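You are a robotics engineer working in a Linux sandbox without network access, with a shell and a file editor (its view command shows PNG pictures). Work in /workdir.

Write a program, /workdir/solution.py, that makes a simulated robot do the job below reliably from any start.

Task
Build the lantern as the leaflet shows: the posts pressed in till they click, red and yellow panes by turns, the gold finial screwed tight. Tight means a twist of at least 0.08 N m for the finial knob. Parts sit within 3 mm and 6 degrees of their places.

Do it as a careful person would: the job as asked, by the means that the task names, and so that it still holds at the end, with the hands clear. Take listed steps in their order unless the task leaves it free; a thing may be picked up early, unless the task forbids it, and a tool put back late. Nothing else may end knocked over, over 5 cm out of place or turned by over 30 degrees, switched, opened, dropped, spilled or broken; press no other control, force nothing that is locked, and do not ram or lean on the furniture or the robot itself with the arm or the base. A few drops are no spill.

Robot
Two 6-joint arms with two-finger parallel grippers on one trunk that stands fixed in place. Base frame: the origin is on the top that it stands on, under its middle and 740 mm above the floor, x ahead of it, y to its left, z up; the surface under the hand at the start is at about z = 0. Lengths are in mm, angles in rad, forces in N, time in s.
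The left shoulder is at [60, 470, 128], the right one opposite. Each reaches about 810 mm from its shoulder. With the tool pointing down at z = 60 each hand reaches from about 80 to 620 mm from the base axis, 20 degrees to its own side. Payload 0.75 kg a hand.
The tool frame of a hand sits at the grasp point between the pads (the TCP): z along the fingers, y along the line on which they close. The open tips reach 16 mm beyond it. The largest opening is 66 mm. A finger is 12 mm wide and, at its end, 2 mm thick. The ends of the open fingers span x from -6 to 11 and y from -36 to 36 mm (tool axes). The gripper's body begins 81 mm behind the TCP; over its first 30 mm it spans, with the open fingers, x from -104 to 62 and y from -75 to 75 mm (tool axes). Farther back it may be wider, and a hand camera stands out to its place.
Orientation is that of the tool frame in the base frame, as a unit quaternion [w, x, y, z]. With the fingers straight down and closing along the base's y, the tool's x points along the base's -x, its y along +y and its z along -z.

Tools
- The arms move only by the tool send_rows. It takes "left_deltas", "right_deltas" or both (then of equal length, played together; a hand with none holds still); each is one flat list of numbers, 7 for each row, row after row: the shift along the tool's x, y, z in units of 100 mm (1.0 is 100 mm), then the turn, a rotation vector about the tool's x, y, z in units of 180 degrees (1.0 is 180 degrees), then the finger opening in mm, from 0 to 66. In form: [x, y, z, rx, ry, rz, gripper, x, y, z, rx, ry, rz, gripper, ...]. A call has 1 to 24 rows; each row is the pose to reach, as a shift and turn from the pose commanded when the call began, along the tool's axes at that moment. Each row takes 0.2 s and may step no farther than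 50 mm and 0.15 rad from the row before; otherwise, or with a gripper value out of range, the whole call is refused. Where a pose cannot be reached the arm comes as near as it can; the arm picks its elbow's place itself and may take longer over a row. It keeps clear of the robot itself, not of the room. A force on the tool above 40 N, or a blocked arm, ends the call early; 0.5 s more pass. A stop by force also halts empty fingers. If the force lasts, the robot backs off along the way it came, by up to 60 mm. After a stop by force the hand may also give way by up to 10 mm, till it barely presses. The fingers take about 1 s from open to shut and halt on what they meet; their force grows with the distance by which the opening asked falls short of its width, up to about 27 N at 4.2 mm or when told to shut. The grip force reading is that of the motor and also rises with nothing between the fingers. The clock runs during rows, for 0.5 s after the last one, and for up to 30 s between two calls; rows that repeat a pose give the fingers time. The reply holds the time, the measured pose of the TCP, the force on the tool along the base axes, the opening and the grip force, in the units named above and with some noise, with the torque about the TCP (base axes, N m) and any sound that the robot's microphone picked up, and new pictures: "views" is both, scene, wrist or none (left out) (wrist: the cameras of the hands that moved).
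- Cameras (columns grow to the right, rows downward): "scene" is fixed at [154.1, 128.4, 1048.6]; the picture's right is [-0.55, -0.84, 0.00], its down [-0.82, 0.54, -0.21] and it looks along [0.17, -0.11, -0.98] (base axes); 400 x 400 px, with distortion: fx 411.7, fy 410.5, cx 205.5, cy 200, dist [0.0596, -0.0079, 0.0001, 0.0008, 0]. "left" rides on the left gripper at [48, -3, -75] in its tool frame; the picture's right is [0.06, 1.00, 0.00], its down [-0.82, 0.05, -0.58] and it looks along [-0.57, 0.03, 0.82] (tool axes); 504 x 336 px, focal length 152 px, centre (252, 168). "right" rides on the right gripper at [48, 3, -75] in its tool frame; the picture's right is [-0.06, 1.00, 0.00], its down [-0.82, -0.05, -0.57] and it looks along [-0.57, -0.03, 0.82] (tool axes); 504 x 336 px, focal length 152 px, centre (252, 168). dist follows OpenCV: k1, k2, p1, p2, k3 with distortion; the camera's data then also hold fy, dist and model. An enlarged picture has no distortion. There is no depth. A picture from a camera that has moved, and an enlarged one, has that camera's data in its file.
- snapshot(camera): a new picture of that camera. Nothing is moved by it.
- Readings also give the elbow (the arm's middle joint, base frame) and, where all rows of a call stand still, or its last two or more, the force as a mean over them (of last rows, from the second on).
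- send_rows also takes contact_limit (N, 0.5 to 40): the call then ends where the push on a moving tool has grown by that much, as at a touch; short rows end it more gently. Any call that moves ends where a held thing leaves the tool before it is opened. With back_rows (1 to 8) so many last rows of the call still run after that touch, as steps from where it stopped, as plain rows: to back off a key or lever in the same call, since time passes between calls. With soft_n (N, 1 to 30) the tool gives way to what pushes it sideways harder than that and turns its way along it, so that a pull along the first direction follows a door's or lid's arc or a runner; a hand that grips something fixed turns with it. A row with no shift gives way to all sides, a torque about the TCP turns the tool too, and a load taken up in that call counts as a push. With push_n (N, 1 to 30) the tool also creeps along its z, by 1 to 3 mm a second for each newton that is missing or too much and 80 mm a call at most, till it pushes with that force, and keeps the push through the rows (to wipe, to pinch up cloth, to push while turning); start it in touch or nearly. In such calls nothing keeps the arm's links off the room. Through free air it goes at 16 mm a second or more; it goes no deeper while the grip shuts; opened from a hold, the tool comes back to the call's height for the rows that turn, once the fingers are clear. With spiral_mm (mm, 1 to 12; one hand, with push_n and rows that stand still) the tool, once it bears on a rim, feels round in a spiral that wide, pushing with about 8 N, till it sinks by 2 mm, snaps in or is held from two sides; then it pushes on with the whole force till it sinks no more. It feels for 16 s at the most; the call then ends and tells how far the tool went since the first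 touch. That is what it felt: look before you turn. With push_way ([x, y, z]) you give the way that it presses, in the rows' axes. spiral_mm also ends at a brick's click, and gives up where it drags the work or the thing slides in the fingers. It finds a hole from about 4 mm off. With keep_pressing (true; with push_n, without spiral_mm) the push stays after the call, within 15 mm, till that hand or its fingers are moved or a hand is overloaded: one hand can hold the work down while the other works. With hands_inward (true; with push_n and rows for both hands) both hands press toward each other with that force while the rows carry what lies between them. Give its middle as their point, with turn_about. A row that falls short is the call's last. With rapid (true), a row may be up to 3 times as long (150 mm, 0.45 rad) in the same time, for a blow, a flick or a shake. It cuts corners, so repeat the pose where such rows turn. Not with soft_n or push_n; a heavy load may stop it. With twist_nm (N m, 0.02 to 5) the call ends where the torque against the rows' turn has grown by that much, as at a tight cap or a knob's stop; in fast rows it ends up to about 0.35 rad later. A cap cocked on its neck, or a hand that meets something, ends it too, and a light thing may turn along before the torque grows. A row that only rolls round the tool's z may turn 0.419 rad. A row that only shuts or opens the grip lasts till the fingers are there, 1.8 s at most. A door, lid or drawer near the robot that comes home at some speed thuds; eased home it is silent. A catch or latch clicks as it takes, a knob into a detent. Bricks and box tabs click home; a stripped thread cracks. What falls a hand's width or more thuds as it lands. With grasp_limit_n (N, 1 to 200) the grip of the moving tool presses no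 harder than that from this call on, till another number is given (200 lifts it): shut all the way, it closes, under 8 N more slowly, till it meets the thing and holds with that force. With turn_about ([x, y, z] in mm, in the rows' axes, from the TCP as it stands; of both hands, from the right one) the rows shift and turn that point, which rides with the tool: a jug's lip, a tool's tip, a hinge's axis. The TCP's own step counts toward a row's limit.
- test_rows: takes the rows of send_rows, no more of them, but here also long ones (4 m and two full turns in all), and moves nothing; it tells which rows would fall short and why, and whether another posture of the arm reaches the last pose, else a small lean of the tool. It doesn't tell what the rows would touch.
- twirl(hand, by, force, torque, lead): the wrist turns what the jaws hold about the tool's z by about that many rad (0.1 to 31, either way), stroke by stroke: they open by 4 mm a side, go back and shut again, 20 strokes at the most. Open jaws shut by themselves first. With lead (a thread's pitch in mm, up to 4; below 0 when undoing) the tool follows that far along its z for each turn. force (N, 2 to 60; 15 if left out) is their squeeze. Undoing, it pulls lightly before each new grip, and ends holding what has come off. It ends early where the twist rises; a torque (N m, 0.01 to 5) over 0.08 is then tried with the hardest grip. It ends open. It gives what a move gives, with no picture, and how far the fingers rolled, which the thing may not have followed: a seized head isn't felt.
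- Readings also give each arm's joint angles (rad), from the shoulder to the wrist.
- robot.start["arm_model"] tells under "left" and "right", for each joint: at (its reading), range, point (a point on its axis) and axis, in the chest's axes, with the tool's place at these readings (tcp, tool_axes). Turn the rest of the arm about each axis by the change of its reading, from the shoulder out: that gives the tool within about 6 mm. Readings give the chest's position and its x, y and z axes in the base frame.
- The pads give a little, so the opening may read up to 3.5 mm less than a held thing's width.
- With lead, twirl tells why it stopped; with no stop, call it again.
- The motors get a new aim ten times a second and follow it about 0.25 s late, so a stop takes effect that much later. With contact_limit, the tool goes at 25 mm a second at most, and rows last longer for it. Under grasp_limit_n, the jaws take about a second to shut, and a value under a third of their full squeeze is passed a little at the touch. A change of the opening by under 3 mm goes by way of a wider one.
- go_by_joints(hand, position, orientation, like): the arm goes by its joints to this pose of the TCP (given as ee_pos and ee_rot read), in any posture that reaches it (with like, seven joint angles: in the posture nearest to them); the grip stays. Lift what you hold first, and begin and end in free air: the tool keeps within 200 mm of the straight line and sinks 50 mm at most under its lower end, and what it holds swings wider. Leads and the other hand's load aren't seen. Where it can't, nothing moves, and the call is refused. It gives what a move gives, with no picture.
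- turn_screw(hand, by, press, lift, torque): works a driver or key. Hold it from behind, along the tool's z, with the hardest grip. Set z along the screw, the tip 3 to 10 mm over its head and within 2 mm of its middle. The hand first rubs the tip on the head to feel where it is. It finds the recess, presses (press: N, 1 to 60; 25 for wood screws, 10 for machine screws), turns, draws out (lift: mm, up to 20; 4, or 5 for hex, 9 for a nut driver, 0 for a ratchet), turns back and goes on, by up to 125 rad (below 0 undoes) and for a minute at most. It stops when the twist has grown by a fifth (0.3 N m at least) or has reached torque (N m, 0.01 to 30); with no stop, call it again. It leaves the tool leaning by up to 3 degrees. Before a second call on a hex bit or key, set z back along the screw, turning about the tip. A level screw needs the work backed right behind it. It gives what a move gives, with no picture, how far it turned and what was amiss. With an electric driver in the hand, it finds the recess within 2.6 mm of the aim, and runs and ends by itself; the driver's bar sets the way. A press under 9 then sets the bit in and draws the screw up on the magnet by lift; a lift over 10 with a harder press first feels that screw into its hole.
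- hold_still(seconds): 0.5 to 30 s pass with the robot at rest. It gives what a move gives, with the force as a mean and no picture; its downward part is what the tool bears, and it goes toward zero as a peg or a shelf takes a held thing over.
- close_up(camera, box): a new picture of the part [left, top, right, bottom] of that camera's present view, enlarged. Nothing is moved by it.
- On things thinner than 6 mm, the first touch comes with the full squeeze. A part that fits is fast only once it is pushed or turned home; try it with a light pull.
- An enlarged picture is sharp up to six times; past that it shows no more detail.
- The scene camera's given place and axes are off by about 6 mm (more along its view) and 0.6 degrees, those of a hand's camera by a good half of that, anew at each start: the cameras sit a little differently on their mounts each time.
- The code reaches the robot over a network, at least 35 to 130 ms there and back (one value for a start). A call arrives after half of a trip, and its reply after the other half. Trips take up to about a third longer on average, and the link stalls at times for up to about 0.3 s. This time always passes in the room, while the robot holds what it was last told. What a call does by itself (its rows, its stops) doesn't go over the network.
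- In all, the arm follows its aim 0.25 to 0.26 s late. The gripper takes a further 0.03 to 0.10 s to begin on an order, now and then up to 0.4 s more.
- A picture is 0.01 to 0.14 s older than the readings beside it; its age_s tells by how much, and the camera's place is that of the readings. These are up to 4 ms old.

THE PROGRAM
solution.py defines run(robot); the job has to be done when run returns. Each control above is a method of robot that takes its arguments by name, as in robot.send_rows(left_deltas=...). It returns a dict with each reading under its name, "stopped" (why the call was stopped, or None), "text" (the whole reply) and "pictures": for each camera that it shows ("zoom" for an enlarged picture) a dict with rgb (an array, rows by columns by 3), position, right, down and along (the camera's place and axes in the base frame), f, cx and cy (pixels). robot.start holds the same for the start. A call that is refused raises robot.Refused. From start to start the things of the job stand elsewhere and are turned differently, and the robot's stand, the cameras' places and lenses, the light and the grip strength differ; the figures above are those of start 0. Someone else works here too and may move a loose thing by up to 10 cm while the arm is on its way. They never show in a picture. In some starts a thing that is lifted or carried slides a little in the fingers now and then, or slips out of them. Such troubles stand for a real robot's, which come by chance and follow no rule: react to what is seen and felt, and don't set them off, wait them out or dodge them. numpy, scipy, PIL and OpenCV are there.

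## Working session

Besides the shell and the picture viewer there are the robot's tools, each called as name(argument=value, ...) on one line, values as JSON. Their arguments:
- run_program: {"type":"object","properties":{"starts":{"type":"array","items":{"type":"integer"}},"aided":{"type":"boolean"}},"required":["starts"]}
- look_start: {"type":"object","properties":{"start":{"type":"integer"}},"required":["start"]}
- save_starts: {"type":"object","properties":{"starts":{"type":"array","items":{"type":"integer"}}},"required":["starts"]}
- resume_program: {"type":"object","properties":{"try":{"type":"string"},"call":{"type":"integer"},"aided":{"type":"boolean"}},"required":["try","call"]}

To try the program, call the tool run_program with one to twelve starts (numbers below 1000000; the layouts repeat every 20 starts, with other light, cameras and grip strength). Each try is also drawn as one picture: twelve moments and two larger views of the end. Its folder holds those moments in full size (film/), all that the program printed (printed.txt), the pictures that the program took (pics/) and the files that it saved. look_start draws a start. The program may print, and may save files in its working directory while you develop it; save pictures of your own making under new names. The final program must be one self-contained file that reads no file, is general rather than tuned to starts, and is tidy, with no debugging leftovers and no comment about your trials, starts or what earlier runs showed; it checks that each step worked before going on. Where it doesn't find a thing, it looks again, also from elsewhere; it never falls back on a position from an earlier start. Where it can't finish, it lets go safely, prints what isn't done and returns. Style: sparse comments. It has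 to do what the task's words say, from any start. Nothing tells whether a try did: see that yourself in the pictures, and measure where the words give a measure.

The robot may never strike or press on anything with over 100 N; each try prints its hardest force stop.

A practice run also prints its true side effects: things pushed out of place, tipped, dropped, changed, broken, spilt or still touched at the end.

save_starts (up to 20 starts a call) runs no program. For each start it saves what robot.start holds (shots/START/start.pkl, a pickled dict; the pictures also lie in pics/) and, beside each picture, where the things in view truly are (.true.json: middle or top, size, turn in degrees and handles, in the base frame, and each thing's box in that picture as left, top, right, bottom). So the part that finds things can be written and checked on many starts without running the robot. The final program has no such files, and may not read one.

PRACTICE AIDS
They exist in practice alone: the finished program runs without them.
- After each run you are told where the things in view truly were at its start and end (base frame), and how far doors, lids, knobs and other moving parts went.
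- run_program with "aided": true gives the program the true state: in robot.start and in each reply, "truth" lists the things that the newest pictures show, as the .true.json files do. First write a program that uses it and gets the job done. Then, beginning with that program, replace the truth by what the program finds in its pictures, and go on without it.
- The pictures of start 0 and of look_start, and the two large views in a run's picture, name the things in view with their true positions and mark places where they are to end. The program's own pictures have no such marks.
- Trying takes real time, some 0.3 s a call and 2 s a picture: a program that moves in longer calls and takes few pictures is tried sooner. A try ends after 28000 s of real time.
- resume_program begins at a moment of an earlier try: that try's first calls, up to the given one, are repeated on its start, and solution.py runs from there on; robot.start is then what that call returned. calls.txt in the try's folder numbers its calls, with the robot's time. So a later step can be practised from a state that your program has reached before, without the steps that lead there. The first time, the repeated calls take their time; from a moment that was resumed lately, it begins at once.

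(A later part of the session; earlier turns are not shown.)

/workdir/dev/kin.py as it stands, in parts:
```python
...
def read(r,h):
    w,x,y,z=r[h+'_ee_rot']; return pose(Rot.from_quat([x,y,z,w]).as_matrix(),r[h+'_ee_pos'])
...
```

run_program(starts=[91,92,93,94,95,96,97,98,99,100,101,102])

```text
start 91: the program ran to its end; ended at 1367 s after 761 calls; force stops 0; side effects: none; picture: runs/047_start91/film.png
truly, at the start (base frame, mm): electric candle middle [442.0, -44.0, 36.0], turned -16.0 degrees; red pane middle [442.0, -206.0, 71.0], turned -118.0 degrees; yellow pane middle [401.0, -275.0, 71.0], turned -118.0 degrees; red pane middle [478.0, -226.0, 71.0], turned -118.0 degrees; yellow pane middle [440.0, -296.0, 71.0], turned -118.0 degrees; red pane middle [518.0, -247.0, 71.0], turned -118.0 degrees; yellow pane middle [480.0, -318.0, 71.0], turned -118.0 degrees; lantern frame middle [73.0, 175.0, 7.0], turned 173.0 degrees; lantern roof middle [116.0, -232.0, 35.0], turned -180.0 degrees; lantern post middle [435.0, 313.0, 79.0], turned 62.0 degrees; lantern post middle [411.0, 267.0, 79.0], turned 62.0 degrees; lantern post middle [387.0, 221.0, 79.0], turned 62.0 degrees; lantern post middle [481.0, 289.0, 79.0], turned 62.0 degrees; lantern post middle [457.0, 243.0, 79.0], turned 62.0 degrees; lantern post middle [433.0, 197.0, 79.0], turned 62.0 degrees; finial knob middle [446.0, 11.0, 22.0], turned 7.0 degrees
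truly, at the end (base frame, mm): electric candle middle [285.0, -20.0, 54.0], turned -1.0 degrees; red pane middle [314.0, 31.0, 84.0], turned -30.0 degrees; yellow pane middle [256.0, 31.0, 84.0], turned -150.0 degrees; red pane middle [226.0, -20.0, 84.0], turned -90.0 degrees; yellow pane middle [256.0, -71.0, 84.0], turned -30.0 degrees; red pane middle [315.0, -71.0, 84.0], turned -150.0 degrees; lantern frame middle [286.0, -20.0, 159.0], turned -150.0 degrees; lantern roof middle [286.0, -20.0, 192.0], turned -149.0 degrees; lantern post middle [344.0, -54.0, 92.0], turned 30.0 degrees; lantern post middle [285.0, -88.0, 92.0], turned 30.0 degrees; lantern post middle [226.0, 14.0, 92.0], turned 29.0 degrees; lantern post middle [344.0, 14.0, 92.0], turned 30.0 degrees; lantern post middle [226.0, -54.0, 92.0], turned 15.0 degrees; lantern post middle [285.0, 48.0, 92.0], turned 45.0 degrees; finial knob middle [286.0, -20.0, 239.0], turned 39.0 degrees; small yellow cup middle [350.0, 422.0, 30.0], turned -65.0 degrees
The lantern is built.

start 92: the program ran to its end; ended at 1390 s after 791 calls; force stops 0; side effects: none; picture: runs/047_start92/film.png
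truly, at the start (base frame, mm): electric candle middle [444.0, -2.0, 36.0], turned -156.0 degrees; red pane middle [381.0, -304.0, 71.0], turned -104.0 degrees; yellow pane middle [359.0, -381.0, 71.0], turned -104.0 degrees; red pane middle [421.0, -314.0, 71.0], turned -104.0 degrees; yellow pane middle [402.0, -392.0, 71.0], turned -104.0 degrees; red pane middle [465.0, -325.0, 71.0], turned -104.0 degrees; yellow pane middle [446.0, -402.0, 71.0], turned -104.0 degrees; lantern frame middle [233.0, 167.0, 7.0], turned -120.0 degrees; lantern roof middle [212.0, -316.0, 35.0], turned 117.0 degrees; lantern post middle [447.0, 182.0, 79.0], turned 92.0 degrees; lantern post middle [449.0, 130.0, 79.0], turned 92.0 degrees; lantern post middle [451.0, 78.0, 79.0], turned 92.0 degrees; lantern post middle [499.0, 184.0, 79.0], turned 92.0 degrees; lantern post middle [501.0, 132.0, 79.0], turned 92.0 degrees; lantern post middle [503.0, 80.0, 79.0], turned 92.0 degrees; finial knob middle [474.0, -196.0, 22.0], turned -140.0 degrees
truly, at the end (base frame, mm): electric candle middle [287.0, -69.0, 54.0], turned -142.0 degrees; red pane middle [315.0, -121.0, 84.0], turned -150.0 degrees; lantern frame middle [286.0, -69.0, 159.0], turned -90.0 degrees; lantern roof middle [287.0, -68.0, 192.0], turned 150.0 degrees; lantern post middle [285.0, -138.0, 92.0], turned 60.0 degrees; lantern post middle [345.0, -104.0, 92.0], turned 74.0 degrees; lantern post middle [345.0, -36.0, 92.0], turned 60.0 degrees; finial knob middle [287.0, -68.0, 239.0], turned -110.0 degrees; front stop middle [264.0, 400.0, 30.0], turned -90.0 degrees; front stop middle [264.0, 468.0, 30.0], turned -90.0 degrees; small yellow cup middle [350.0, 372.0, 30.0], turned -65.0 degrees;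 small red cup middle [350.0, 460.0, 30.0], turned -90.0 degrees; yellow price ticket middle [216.0, 400.0, 23.0], turned -90.0 degrees; ticket holder block middle [240.0, 468.0, 9.0], turned -90.0 degrees; small red cup middle [442.0, 372.0, 30.0], turned -115.0 degrees; small green cup middle [350.0, 548.0, 30.0], turned -40.0 degrees
The lantern is built.

start 93: the program ran to its end; ended at 1402 s after 807 calls; force stops 0; side effects: none; picture: runs/047_start93/film.png
truly, at the start (base frame, mm): electric candle middle [518.0, -32.0, 36.0], turned -27.0 degrees; red pane middle [406.0, -224.0, 71.0], turned -74.0 degrees; yellow pane middle [425.0, -302.0, 71.0], turned -74.0 degrees; red pane middle [446.0, -212.0, 71.0], turned -74.0 degrees; yellow pane middle [468.0, -289.0, 71.0], turned -74.0 degrees; red pane middle [489.0, -200.0, 71.0], turned -74.0 degrees; yellow pane middle [511.0, -277.0, 71.0], turned -74.0 degrees; lantern frame middle [98.0, 205.0, 7.0], turned 75.0 degrees; lantern roof middle [197.0, -305.0, 35.0], turned 51.0 degrees; lantern post middle [356.0, 278.0, 79.0], turned 72.0 degrees; lantern post middle [340.0, 229.0, 79.0], turned 72.0 degrees; lantern post middle [325.0, 179.0, 79.0], turned 72.0 degrees; lantern post middle [406.0, 262.0, 79.0], turned 72.0 degrees; lantern post middle [390.0, 213.0, 79.0], turned 72.0 degrees; lantern post middle [374.0, 163.0, 79.0], turned 72.0 degrees; finial knob middle [448.0, -97.0, 22.0], turned 123.0 degrees
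truly, at the end (base frame, mm): electric candle middle [285.0, -21.0, 54.0], turned 3.0 degrees; red pane middle [226.0, -20.0, 84.0], turned -90.0 degrees; yellow pane middle [255.0, -71.0, 84.0], turned -30.0 degrees; red pane middle [315.0, -71.0, 84.0], turned -150.0 degrees; lantern frame middle [286.0, -19.0, 159.0], turned 90.0 degrees; lantern roof middle [286.0, -19.0, 192.0], turned 90.0 degrees; lantern post middle [285.0, -88.0, 92.0], turned 30.0 degrees; lantern post middle [344.0, -54.0, 92.0], turned 63.0 degrees; lantern post middle [226.0, -54.0, 92.0], turned 45.0 degrees; lantern post middle [344.0, 14.0, 92.0], turned 29.0 degrees; lantern post middle [226.0, 14.0, 92.0], turned 46.0 degrees; lantern post middle [285.0, 48.0, 92.0], turned 61.0 degrees; finial knob middle [286.0, -19.0, 239.0], turned 122.0 degrees; front stop middle [264.0, 450.0, 30.0], turned -90.0 degrees; small yellow cup middle [350.0, 422.0, 30.0], turned -65.0 degrees; yellow price ticket middle [216.0, 450.0, 23.0], turned -90.0 degrees
The lantern is built.

start 94: the program ran to its end; ended at 1399 s after 808 calls; force stops 0; side effects: none; picture: runs/047_start94/film.png
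truly, at the start (base frame, mm): electric candle middle [476.0, -36.0, 36.0], turned -35.0 degrees; red pane middle [418.0, -197.0, 71.0], turned -85.0 degrees; yellow pane middle [422.0, -277.0, 71.0], turned -85.0 degrees; red pane middle [460.0, -193.0, 71.0], turned -85.0 degrees; yellow pane middle [467.0, -273.0, 71.0], turned -85.0 degrees; red pane middle [505.0, -189.0, 71.0], turned -85.0 degrees; yellow pane middle [512.0, -269.0, 71.0], turned -85.0 degrees; lantern frame middle [168.0, 219.0, 7.0], turned 175.0 degrees; lantern roof middle [278.0, -340.0, 35.0], turned 110.0 degrees; lantern post middle [357.0, 209.0, 79.0], turned 127.0 degrees; lantern post middle [388.0, 168.0, 79.0], turned 127.0 degrees; lantern post middle [420.0, 126.0, 79.0], turned 127.0 degrees; lantern post middle [430.0, 199.0, 79.0], turned 127.0 degrees; lantern post middle [461.0, 158.0, 79.0], turned 127.0 degrees; finial knob middle [344.0, -158.0, 22.0], turned 126.0 degrees; grooved divider middle [230.0, -650.0, 22.0], turned 90.0 degrees
truly, at the end (base frame, mm): electric candle middle [285.0, -19.0, 54.0], turned -19.0 degrees; red pane middle [314.0, 31.0, 84.0], turned -30.0 degrees; red pane middle [226.0, -20.0, 84.0], turned -90.0 degrees; yellow pane middle [256.0, -71.0, 84.0], turned -30.0 degrees; red pane middle [315.0, -70.0, 84.0], turned -150.0 degrees; lantern frame middle [285.0, -19.0, 159.0], turned -150.0 degrees; lantern roof middle [285.0, -19.0, 192.0], turned 149.0 degrees; lantern post middle [285.0, -88.0, 92.0], turned 91.0 degrees; lantern post middle [226.0, -54.0, 92.0], turned 105.0 degrees; lantern post middle [226.0, 14.0, 92.0], turned 106.0 degrees; lantern post middle [344.0, -54.0, 92.0], turned 106.0 degrees; lantern post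 middle [344.0, 14.0, 92.0], turned 106.0 degrees; lantern post middle [284.0, 48.0, 92.0], turned 106.0 degrees; finial knob middle [285.0, -19.0, 239.0], turned 125.0 degrees; front stop middle [264.0, 450.0, 30.0], turned -90.0 degrees; small yellow cup middle [350.0, 422.0, 30.0], turned -65.0 degrees
The lantern is built.

start 95: the program ran to its end; ended at 1336 s after 781 calls; force stops 0; side effects: none; picture: runs/047_start95/film.png
truly, at the start (base frame, mm): electric candle middle [513.0, 9.0, 36.0], turned 156.0 degrees; red pane middle [397.0, -253.0, 71.0], turned -88.0 degrees; yellow pane middle [397.0, -333.0, 71.0], turned -88.0 degrees; red pane middle [438.0, -252.0, 71.0], turned -88.0 degrees; yellow pane middle [442.0, -332.0, 71.0], turned -88.0 degrees; red pane middle [483.0, -250.0, 71.0], turned -88.0 degrees; yellow pane middle [487.0, -330.0, 71.0], turned -88.0 degrees; lantern frame middle [182.0, 184.0, 7.0], turned 144.0 degrees; lantern roof middle [175.0, -304.0, 35.0], turned 28.0 degrees; lantern post middle [441.0, 219.0, 79.0], turned 77.0 degrees; lantern post middle [430.0, 169.0, 79.0], turned 77.0 degrees; lantern post middle [418.0, 118.0, 79.0], turned 77.0 degrees; lantern post middle [492.0, 208.0, 79.0], turned 77.0 degrees; lantern post middle [480.0, 157.0, 79.0], turned 77.0 degrees; lantern post middle [468.0, 106.0, 79.0], turned 77.0 degrees; finial knob middle [337.0, 128.0, 22.0], turned -65.0 degrees
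truly, at the end (base frame, mm): electric candle middle [286.0, -69.0, 54.0], turned 166.0 degrees; red pane middle [227.0, -69.0, 84.0], turned -90.0 degrees; red pane middle [315.0, -120.0, 84.0], turned -150.0 degrees; lantern frame middle [286.0, -69.0, 159.0], turned 150.0 degrees; lantern roof middle [287.0, -68.0, 192.0], turned 90.0 degrees; lantern post middle [285.0, -138.0, 92.0], turned 29.0 degrees; lantern post middle [344.0, -104.0, 92.0], turned 60.0 degrees; lantern post middle [345.0, -36.0, 92.0], turned 44.0 degrees; finial knob middle [287.0, -68.0, 239.0], turned -75.0 degrees; front stop middle [264.0, 400.0, 30.0], turned -90.0 degrees; front stop middle [264.0, 468.0, 30.0], turned -90.0 degrees; small yellow cup middle [350.0, 372.0, 30.0], turned -65.0 degrees; small red cup middle [350.0, 460.0, 30.0], turned -90.0 degrees; yellow price ticket middle [216.0, 400.0, 23.0], turned -90.0 degrees; red price ticket middle [216.0, 468.0, 23.0], turned -90.0 degrees; front stop middle [264.0, 536.0, 30.0], turned -90.0 degrees
The lantern is built.

start 96: the program ran to its end; ended at 1385 s after 816 calls; force stops 0; side effects: none; picture: runs/047_start96/film.png
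truly, at the start (base frame, mm): electric candle middle [413.0, -148.0, 36.0], turned -92.0 degrees; red pane middle [391.0, -273.0, 71.0], turned -84.0 degrees; yellow pane middle [396.0, -353.0, 71.0], turned -84.0 degrees; red pane middle [433.0, -269.0, 71.0], turned -84.0 degrees; yellow pane middle [441.0, -349.0, 71.0], turned -84.0 degrees; red pane middle [478.0, -265.0, 71.0], turned -84.0 degrees; yellow pane middle [486.0, -344.0, 71.0], turned -84.0 degrees; lantern frame middle [219.0, 144.0, 7.0], turned -80.0 degrees; lantern roof middle [137.0, -306.0, 35.0], turned 80.0 degrees; lantern post middle [381.0, 199.0, 79.0], turned 101.0 degrees; lantern post middle [391.0, 148.0, 79.0], turned 101.0 degrees; lantern post middle [401.0, 97.0, 79.0], turned 101.0 degrees; lantern post middle [432.0, 209.0, 79.0], turned 101.0 degrees; lantern post middle [442.0, 158.0, 79.0], turned 101.0 degrees; lantern post middle [452.0, 107.0, 79.0], turned 101.0 degrees; finial knob middle [541.0, 159.0, 22.0], turned -124.0 degrees
truly, at the end (base frame, mm): electric candle middle [285.0, -70.0, 54.0], turned -76.0 degrees; red pane middle [314.0, -19.0, 84.0], turned -30.0 degrees; yellow pane middle [256.0, -19.0, 84.0], turned -150.0 degrees; red pane middle [226.0, -70.0, 84.0], turned -90.0 degrees; red pane middle [315.0, -121.0, 84.0], turned -150.0 degrees; lantern frame middle [285.0, -69.0, 159.0], turned -30.0 degrees; lantern roof middle [285.0, -69.0, 192.0], turned 29.0 degrees; lantern post middle [285.0, -138.0, 92.0], turned 61.0 degrees; lantern post middle [226.0, -104.0, 92.0], turned 72.0 degrees; lantern post middle [344.0, -36.0, 92.0], turned 89.0 degrees; lantern post middle [344.0, -104.0, 92.0], turned 65.0 degrees; lantern post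 middle [285.0, -2.0, 92.0], turned 60.0 degrees; lantern post middle [226.0, -36.0, 92.0], turned 72.0 degrees; finial knob middle [285.0, -69.0, 239.0], turned -171.0 degrees; front stop middle [264.0, 400.0, 30.0], turned -90.0 degrees; small yellow cup middle [350.0, 372.0, 30.0], turned -65.0 degrees
The lantern is built.

start 97: the program ran to its end; ended at 1404 s after 789 calls; force stops 0; side effects: none; picture: runs/047_start97/film.png
truly, at the start (base frame, mm): electric candle middle [430.0, -23.0, 36.0], turned -73.0 degrees; red pane middle [382.0, -265.0, 71.0], turned -90.0 degrees; yellow pane middle [378.0, -345.0, 71.0], turned -90.0 degrees; red pane middle [423.0, -265.0, 71.0], turned -90.0 degrees; yellow pane middle [423.0, -345.0, 71.0], turned -90.0 degrees; red pane middle [468.0, -265.0, 71.0], turned -90.0 degrees; yellow pane middle [468.0, -345.0, 71.0], turned -90.0 degrees; lantern frame middle [186.0, 172.0, 7.0], turned 140.0 degrees; lantern roof middle [158.0, -300.0, 35.0], turned -17.0 degrees; lantern post middle [427.0, 207.0, 79.0], turned 125.0 degrees; lantern post middle [456.0, 165.0, 79.0], turned 125.0 degrees; lantern post middle [486.0, 122.0, 79.0], turned 125.0 degrees; lantern post middle [470.0, 237.0, 79.0], turned 125.0 degrees; lantern post middle [499.0, 194.0, 79.0], turned 125.0 degrees; lantern post middle [529.0, 151.0, 79.0], turned 125.0 degrees; finial knob middle [426.0, -148.0, 22.0], turned -74.0 degrees
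truly, at the end (base frame, mm): electric candle middle [285.0, -69.0, 54.0], turned -59.0 degrees; red pane middle [315.0, -19.0, 84.0], turned -30.0 degrees; yellow pane middle [256.0, -19.0, 84.0], turned -150.0 degrees; red pane middle [226.0, -70.0, 84.0], turned -90.0 degrees; yellow pane middle [255.0, -121.0, 84.0], turned -30.0 degrees; red pane middle [315.0, -121.0, 84.0], turned -150.0 degrees; lantern frame middle [286.0, -69.0, 159.0], turned 150.0 degrees; lantern roof middle [286.0, -69.0, 192.0], turned 30.0 degrees; lantern post middle [285.0, -138.0, 92.0], turned 106.0 degrees; lantern post middle [226.0, -104.0, 92.0], turned 90.0 degrees; lantern post middle [344.0, -36.0, 92.0], turned 105.0 degrees; lantern post middle [344.0, -104.0, 92.0], turned 89.0 degrees; lantern post middle [226.0, -36.0, 92.0], turned 75.0 degrees; lantern post middle [285.0, -2.0, 92.0], turned 89.0 degrees; finial knob middle [286.0, -69.0, 239.0], turned -15.0 degrees; front stop middle [264.0, 400.0, 30.0], turned -90.0 degrees
The lantern is built.

start 98: the program ran to its end; ended at 1362 s after 816 calls; force stops 0; side effects: none; picture: runs/047_start98/film.png
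truly, at the start (base frame, mm): electric candle middle [463.0, -70.0, 36.0], turned -88.0 degrees; red pane middle [406.0, -262.0, 71.0], turned -83.0 degrees; yellow pane middle [413.0, -342.0, 71.0], turned -83.0 degrees; red pane middle [448.0, -257.0, 71.0], turned -83.0 degrees; yellow pane middle [457.0, -336.0, 71.0], turned -83.0 degrees; red pane middle [492.0, -252.0, 71.0], turned -83.0 degrees; yellow pane middle [502.0, -331.0, 71.0], turned -83.0 degrees; lantern frame middle [263.0, 169.0, 7.0], turned 107.0 degrees; lantern roof middle [233.0, -324.0, 35.0], turned 109.0 degrees; lantern post middle [436.0, 127.0, 79.0], turned 102.0 degrees; lantern post middle [447.0, 77.0, 79.0], turned 102.0 degrees; lantern post middle [458.0, 26.0, 79.0], turned 102.0 degrees; lantern post middle [487.0, 138.0, 79.0], turned 102.0 degrees; lantern post middle [498.0, 88.0, 79.0], turned 102.0 degrees; lantern post middle [509.0, 37.0, 79.0], turned 102.0 degrees; finial knob middle [394.0, -451.0, 22.0], turned -23.0 degrees
truly, at the end (base frame, mm): electric candle middle [286.0, -70.0, 54.0], turned -73.0 degrees; yellow pane middle [256.0, -18.0, 84.0], turned -150.0 degrees; red pane middle [227.0, -69.0, 84.0], turned -90.0 degrees; yellow pane middle [256.0, -121.0, 84.0], turned -30.0 degrees; red pane middle [315.0, -121.0, 84.0], turned -150.0 degrees; lantern frame middle [286.0, -70.0, 159.0], turned 89.0 degrees; lantern roof middle [286.0, -70.0, 192.0], turned 149.0 degrees; lantern post middle [344.0, -104.0, 92.0], turned 90.0 degrees; lantern post middle [285.0, -138.0, 92.0], turned 104.0 degrees; lantern post middle [227.0, -36.0, 92.0], turned 74.0 degrees; lantern post middle [286.0, -2.0, 92.0], turned 89.0 degrees; finial knob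 middle [286.0, -70.0, 239.0], turned 36.0 degrees; front stop middle [264.0, 400.0, 30.0], turned -90.0 degrees; front stop middle [264.0, 468.0, 30.0], turned -90.0 degrees; yellow price ticket middle [216.0, 400.0, 23.0], turned -90.0 degrees; small yellow cup middle [350.0, 372.0, 30.0], turned -65.0 degrees
The lantern is built.

start 99: the program ran to its end; ended at 1383 s after 807 calls; force stops 0; side effects: none; picture: runs/047_start99/film.png
truly, at the start (base frame, mm): electric candle middle [520.0, -72.0, 36.0], turned 146.0 degrees; red pane middle [418.0, -187.0, 71.0], turned -94.0 degrees; yellow pane middle [409.0, -267.0, 71.0], turned -94.0 degrees; red pane middle [459.0, -190.0, 71.0], turned -94.0 degrees; yellow pane middle [454.0, -270.0, 71.0], turned -94.0 degrees; red pane middle [504.0, -194.0, 71.0], turned -94.0 degrees; yellow pane middle [498.0, -274.0, 71.0], turned -94.0 degrees; lantern frame middle [152.0, 212.0, 7.0], turned 86.0 degrees; lantern roof middle [272.0, -415.0, 35.0], turned -82.0 degrees; lantern post middle [469.0, 123.0, 79.0], turned 93.0 degrees; lantern post middle [472.0, 71.0, 79.0], turned 93.0 degrees; lantern post middle [475.0, 19.0, 79.0], turned 93.0 degrees; lantern post middle [521.0, 126.0, 79.0], turned 93.0 degrees; lantern post middle [524.0, 74.0, 79.0], turned 93.0 degrees; lantern post middle [527.0, 22.0, 79.0], turned 93.0 degrees; finial knob middle [406.0, 79.0, 22.0], turned -167.0 degrees
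truly, at the end (base frame, mm): electric candle middle [286.0, -70.0, 54.0], turned -169.0 degrees; red pane middle [315.0, -19.0, 84.0], turned -30.0 degrees; red pane middle [227.0, -70.0, 84.0], turned -90.0 degrees; yellow pane middle [256.0, -122.0, 84.0], turned -30.0 degrees; red pane middle [315.0, -121.0, 84.0], turned -150.0 degrees; lantern frame middle [286.0, -69.0, 159.0], turned 90.0 degrees; lantern roof middle [286.0, -69.0, 192.0], turned -90.0 degrees; lantern post middle [344.0, -104.0, 92.0], turned 75.0 degrees; lantern post middle [226.0, -104.0, 92.0], turned 60.0 degrees; lantern post middle [285.0, -138.0, 92.0], turned 104.0 degrees; finial knob middle [286.0, -69.0, 239.0], turned 178.0 degrees; front stop middle [264.0, 400.0, 30.0], turned -90.0 degrees; front stop middle [264.0, 468.0, 30.0], turned -90.0 degrees; small yellow cup middle [350.0, 372.0, 30.0], turned -65.0 degrees; small red cup middle [350.0, 460.0, 30.0], turned -90.0 degrees; yellow price ticket middle [216.0, 400.0, 23.0], turned -90.0 degrees
The lantern is built.

start 100: the program ran to its end; ended at 1290 s after 728 calls; force stops 0; side effects: none; picture: runs/047_start100/film.png
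truly, at the start (base frame, mm): electric candle middle [451.0, -21.0, 36.0], turned -78.0 degrees; red pane middle [397.0, -265.0, 71.0], turned -86.0 degrees; yellow pane middle [399.0, -345.0, 71.0], turned -86.0 degrees; red pane middle [438.0, -262.0, 71.0], turned -86.0 degrees; yellow pane middle [443.0, -342.0, 71.0], turned -86.0 degrees; red pane middle [483.0, -260.0, 71.0], turned -86.0 degrees; yellow pane middle [488.0, -339.0, 71.0], turned -86.0 degrees; lantern frame middle [191.0, 188.0, 7.0], turned -35.0 degrees; lantern roof middle [187.0, -296.0, 35.0], turned 13.0 degrees; lantern post middle [404.0, 239.0, 79.0], turned 110.0 degrees; lantern post middle [422.0, 190.0, 79.0], turned 110.0 degrees; lantern post middle [440.0, 142.0, 79.0], turned 110.0 degrees; lantern post middle [453.0, 257.0, 79.0], turned 110.0 degrees; lantern post middle [471.0, 208.0, 79.0], turned 110.0 degrees; lantern post middle [489.0, 160.0, 79.0], turned 110.0 degrees; finial knob middle [326.0, -220.0, 22.0], turned 84.0 degrees
truly, at the end (base frame, mm): electric candle middle [286.0, -69.0, 54.0], turned -65.0 degrees; red pane middle [227.0, -69.0, 84.0], turned -90.0 degrees; red pane middle [315.0, -121.0, 84.0], turned -150.0 degrees; lantern frame middle [286.0, -69.0, 159.0], turned -30.0 degrees; lantern roof middle [287.0, -69.0, 192.0], turned 30.0 degrees; lantern post middle [285.0, -138.0, 92.0], turned 49.0 degrees; lantern post middle [344.0, -104.0, 92.0], turned 90.0 degrees; lantern post middle [227.0, -103.0, 92.0], turned 59.0 degrees; lantern post middle [286.0, -2.0, 92.0], turned 90.0 degrees; lantern post middle [227.0, -35.0, 92.0], turned 75.0 degrees; finial knob middle [287.0, -69.0, 239.0], turned 83.0 degrees; front stop middle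 [264.0, 400.0, 30.0], turned -90.0 degrees; front stop middle [264.0, 468.0, 30.0], turned -90.0 degrees; small yellow cup middle [350.0, 372.0, 30.0], turned -65.0 degrees; small red cup middle [350.0, 460.0, 30.0], turned -90.0 degrees; yellow price ticket middle [216.0, 400.0, 23.0], turned -90.0 degrees
The lantern is built.

start 101: the program ran to its end; ended at 1340 s after 794 calls; force stops 0; side effects: none; picture: runs/047_start101/film.png
truly, at the start (base frame, mm): electric candle middle [489.0, 119.0, 36.0], turned -14.0 degrees; red pane middle [376.0, -261.0, 71.0], turned -73.0 degrees; yellow pane middle [396.0, -338.0, 71.0], turned -73.0 degrees; red pane middle [416.0, -249.0, 71.0], turned -73.0 degrees; yellow pane middle [439.0, -325.0, 71.0], turned -73.0 degrees; red pane middle [459.0, -236.0, 71.0], turned -73.0 degrees; yellow pane middle [482.0, -312.0, 71.0], turned -73.0 degrees; lantern frame middle [157.0, 164.0, 7.0], turned 99.0 degrees; lantern roof middle [188.0, -290.0, 35.0], turned -18.0 degrees; lantern post middle [363.0, 243.0, 79.0], turned 96.0 degrees; lantern post middle [368.0, 192.0, 79.0], turned 96.0 degrees; lantern post middle [374.0, 140.0, 79.0], turned 96.0 degrees; lantern post middle [414.0, 249.0, 79.0], turned 96.0 degrees; lantern post middle [420.0, 198.0, 79.0], turned 96.0 degrees; lantern post middle [426.0, 146.0, 79.0], turned 96.0 degrees; finial knob middle [288.0, 125.0, 22.0], turned -159.0 degrees
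truly, at the end (base frame, mm): red pane middle [226.0, -70.0, 84.0], turned -90.0 degrees; yellow pane middle [256.0, -121.0, 84.0], turned -30.0 degrees; red pane middle [315.0, -121.0, 84.0], turned -150.0 degrees; lantern frame middle [285.0, -69.0, 159.0], turned 90.0 degrees; lantern roof middle [285.0, -69.0, 192.0], turned 30.0 degrees; lantern post middle [285.0, -138.0, 92.0], turned 30.0 degrees; lantern post middle [344.0, -104.0, 92.0], turned 75.0 degrees; lantern post middle [226.0, -36.0, 92.0], turned 74.0 degrees; lantern post middle [226.0, -104.0, 92.0], turned 60.0 degrees; lantern post middle [344.0, -36.0, 92.0], turned 76.0 degrees; finial knob middle [285.0, -69.0, 239.0], turned -176.0 degrees; front stop middle [264.0, 400.0, 30.0], turned -90.0 degrees; front stop middle [264.0, 468.0, 30.0], turned -90.0 degrees; small yellow cup middle [350.0, 372.0, 30.0], turned -65.0 degrees; small red cup middle [350.0, 460.0, 30.0], turned -90.0 degrees; yellow price ticket middle [216.0, 400.0, 23.0], turned -90.0 degrees
The lantern is built.

start 102: the program ran to its end; ended at 1469 s after 795 calls; force stops 0; side effects: none; picture: runs/047_start102/film.png
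truly, at the start (base frame, mm): electric candle middle [432.0, -78.0, 36.0], turned -50.0 degrees; red pane middle [405.0, -268.0, 71.0], turned -72.0 degrees; yellow pane middle [426.0, -345.0, 71.0], turned -72.0 degrees; red pane middle [444.0, -255.0, 71.0], turned -72.0 degrees; yellow pane middle [469.0, -331.0, 71.0], turned -72.0 degrees; red pane middle [487.0, -241.0, 71.0], turned -72.0 degrees; yellow pane middle [512.0, -317.0, 71.0], turned -72.0 degrees; lantern frame middle [143.0, 247.0, 7.0], turned 169.0 degrees; lantern roof middle [230.0, -251.0, 35.0], turned 111.0 degrees; lantern post middle [397.0, 263.0, 79.0], turned 68.0 degrees; lantern post middle [378.0, 215.0, 79.0], turned 68.0 degrees; lantern post middle [359.0, 166.0, 79.0], turned 68.0 degrees; lantern post middle [445.0, 244.0, 79.0], turned 68.0 degrees; lantern post middle [426.0, 196.0, 79.0], turned 68.0 degrees; lantern post middle [407.0, 147.0, 79.0], turned 68.0 degrees; finial knob middle [410.0, 64.0, 22.0], turned -83.0 degrees
truly, at the end (base frame, mm): electric candle middle [286.0, -18.0, 54.0], turned -36.0 degrees; red pane middle [227.0, -18.0, 84.0], turned -90.0 degrees; red pane middle [315.0, -70.0, 84.0], turned -150.0 degrees; yellow pane middle [256.0, -70.0, 84.0], turned -30.0 degrees; lantern frame middle [286.0, -18.0, 159.0], turned 90.0 degrees; lantern roof middle [286.0, -18.0, 192.0], turned 150.0 degrees; lantern post middle [344.0, -53.0, 92.0], turned 45.0 degrees; lantern post middle [285.0, -87.0, 92.0], turned 44.0 degrees; lantern post middle [227.0, -53.0, 92.0], turned 29.0 degrees; lantern post middle [345.0, 15.0, 92.0], turned 30.0 degrees; lantern post middle [227.0, 15.0, 92.0], turned 14.0 degrees; finial knob middle [286.0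, -18.0, 239.0], turned -68.0 degrees; front stop middle [264.0, 450.0, 30.0], turned -90.0 degrees; small yellow cup middle [350.0, 422.0, 30.0], turned -65.0 degrees; yellow price ticket middle [216.0, 450.0, 23.0], turned -90.0 degrees; front stop middle [264.0, 518.0, 30.0], turned -90.0 degrees
The lantern is built.
```

```bash
cd /workdir; cmp solution.py dev/final_047.py && echo same; wc -l solution.py; python3 -c "import ast;ast.parse(open('solution.py').read());print('ok')"; grep -n "open(\|pickle\|truth\|imwrite\|\.save(" solution.py; grep -n "#" solution.py | head -60; ls runs | grep 047
```

```text
same
1882 solution.py
ok
23:# ---------------------------------------------------------------- poses
94:# ---------------------------------------------------------------- arms
396:# ---------------------------------------------------------------- edges
398:# An edge sample is a row: point, tangent, outward direction, and the weights of
399:# red, green and blue whose sum rises outward (all zero: any contrast).
606:# ---------------------------------------------------------------- shapes
825:# ---------------------------------------------------------------- free ways
934:# ---------------------------------------------------------------- spotting
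1058:# ---------------------------------------------------------------- the job
1099:    # ------------------------------------------------------------ moving
1148:    # ------------------------------------------------------------ calibrating
1229:    # ------------------------------------------------------------ finding the parts
1305:    # ------------------------------------------------------------ looking at a part
1432:    # ------------------------------------------------------------ picking
1530:    # ------------------------------------------------------------ putting in
1702:    # ------------------------------------------------------------ the steps
047_start100
047_start101
047_start102
047_start91
047_start92
047_start93
047_start94
047_start95
047_start96
047_start97
047_start98
047_start99
```

View /workdir/runs/047_start92/film.png

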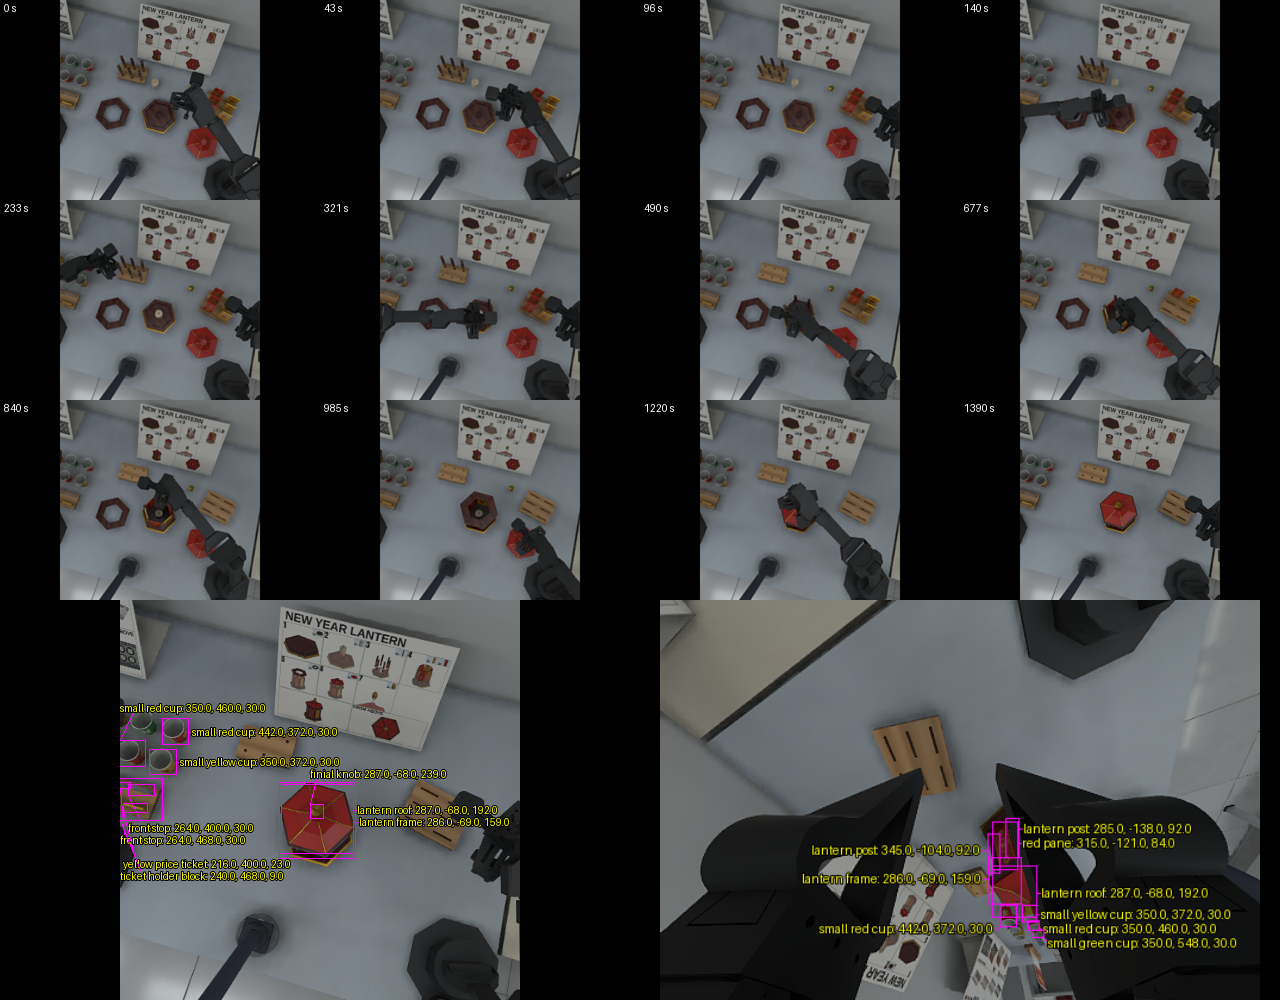

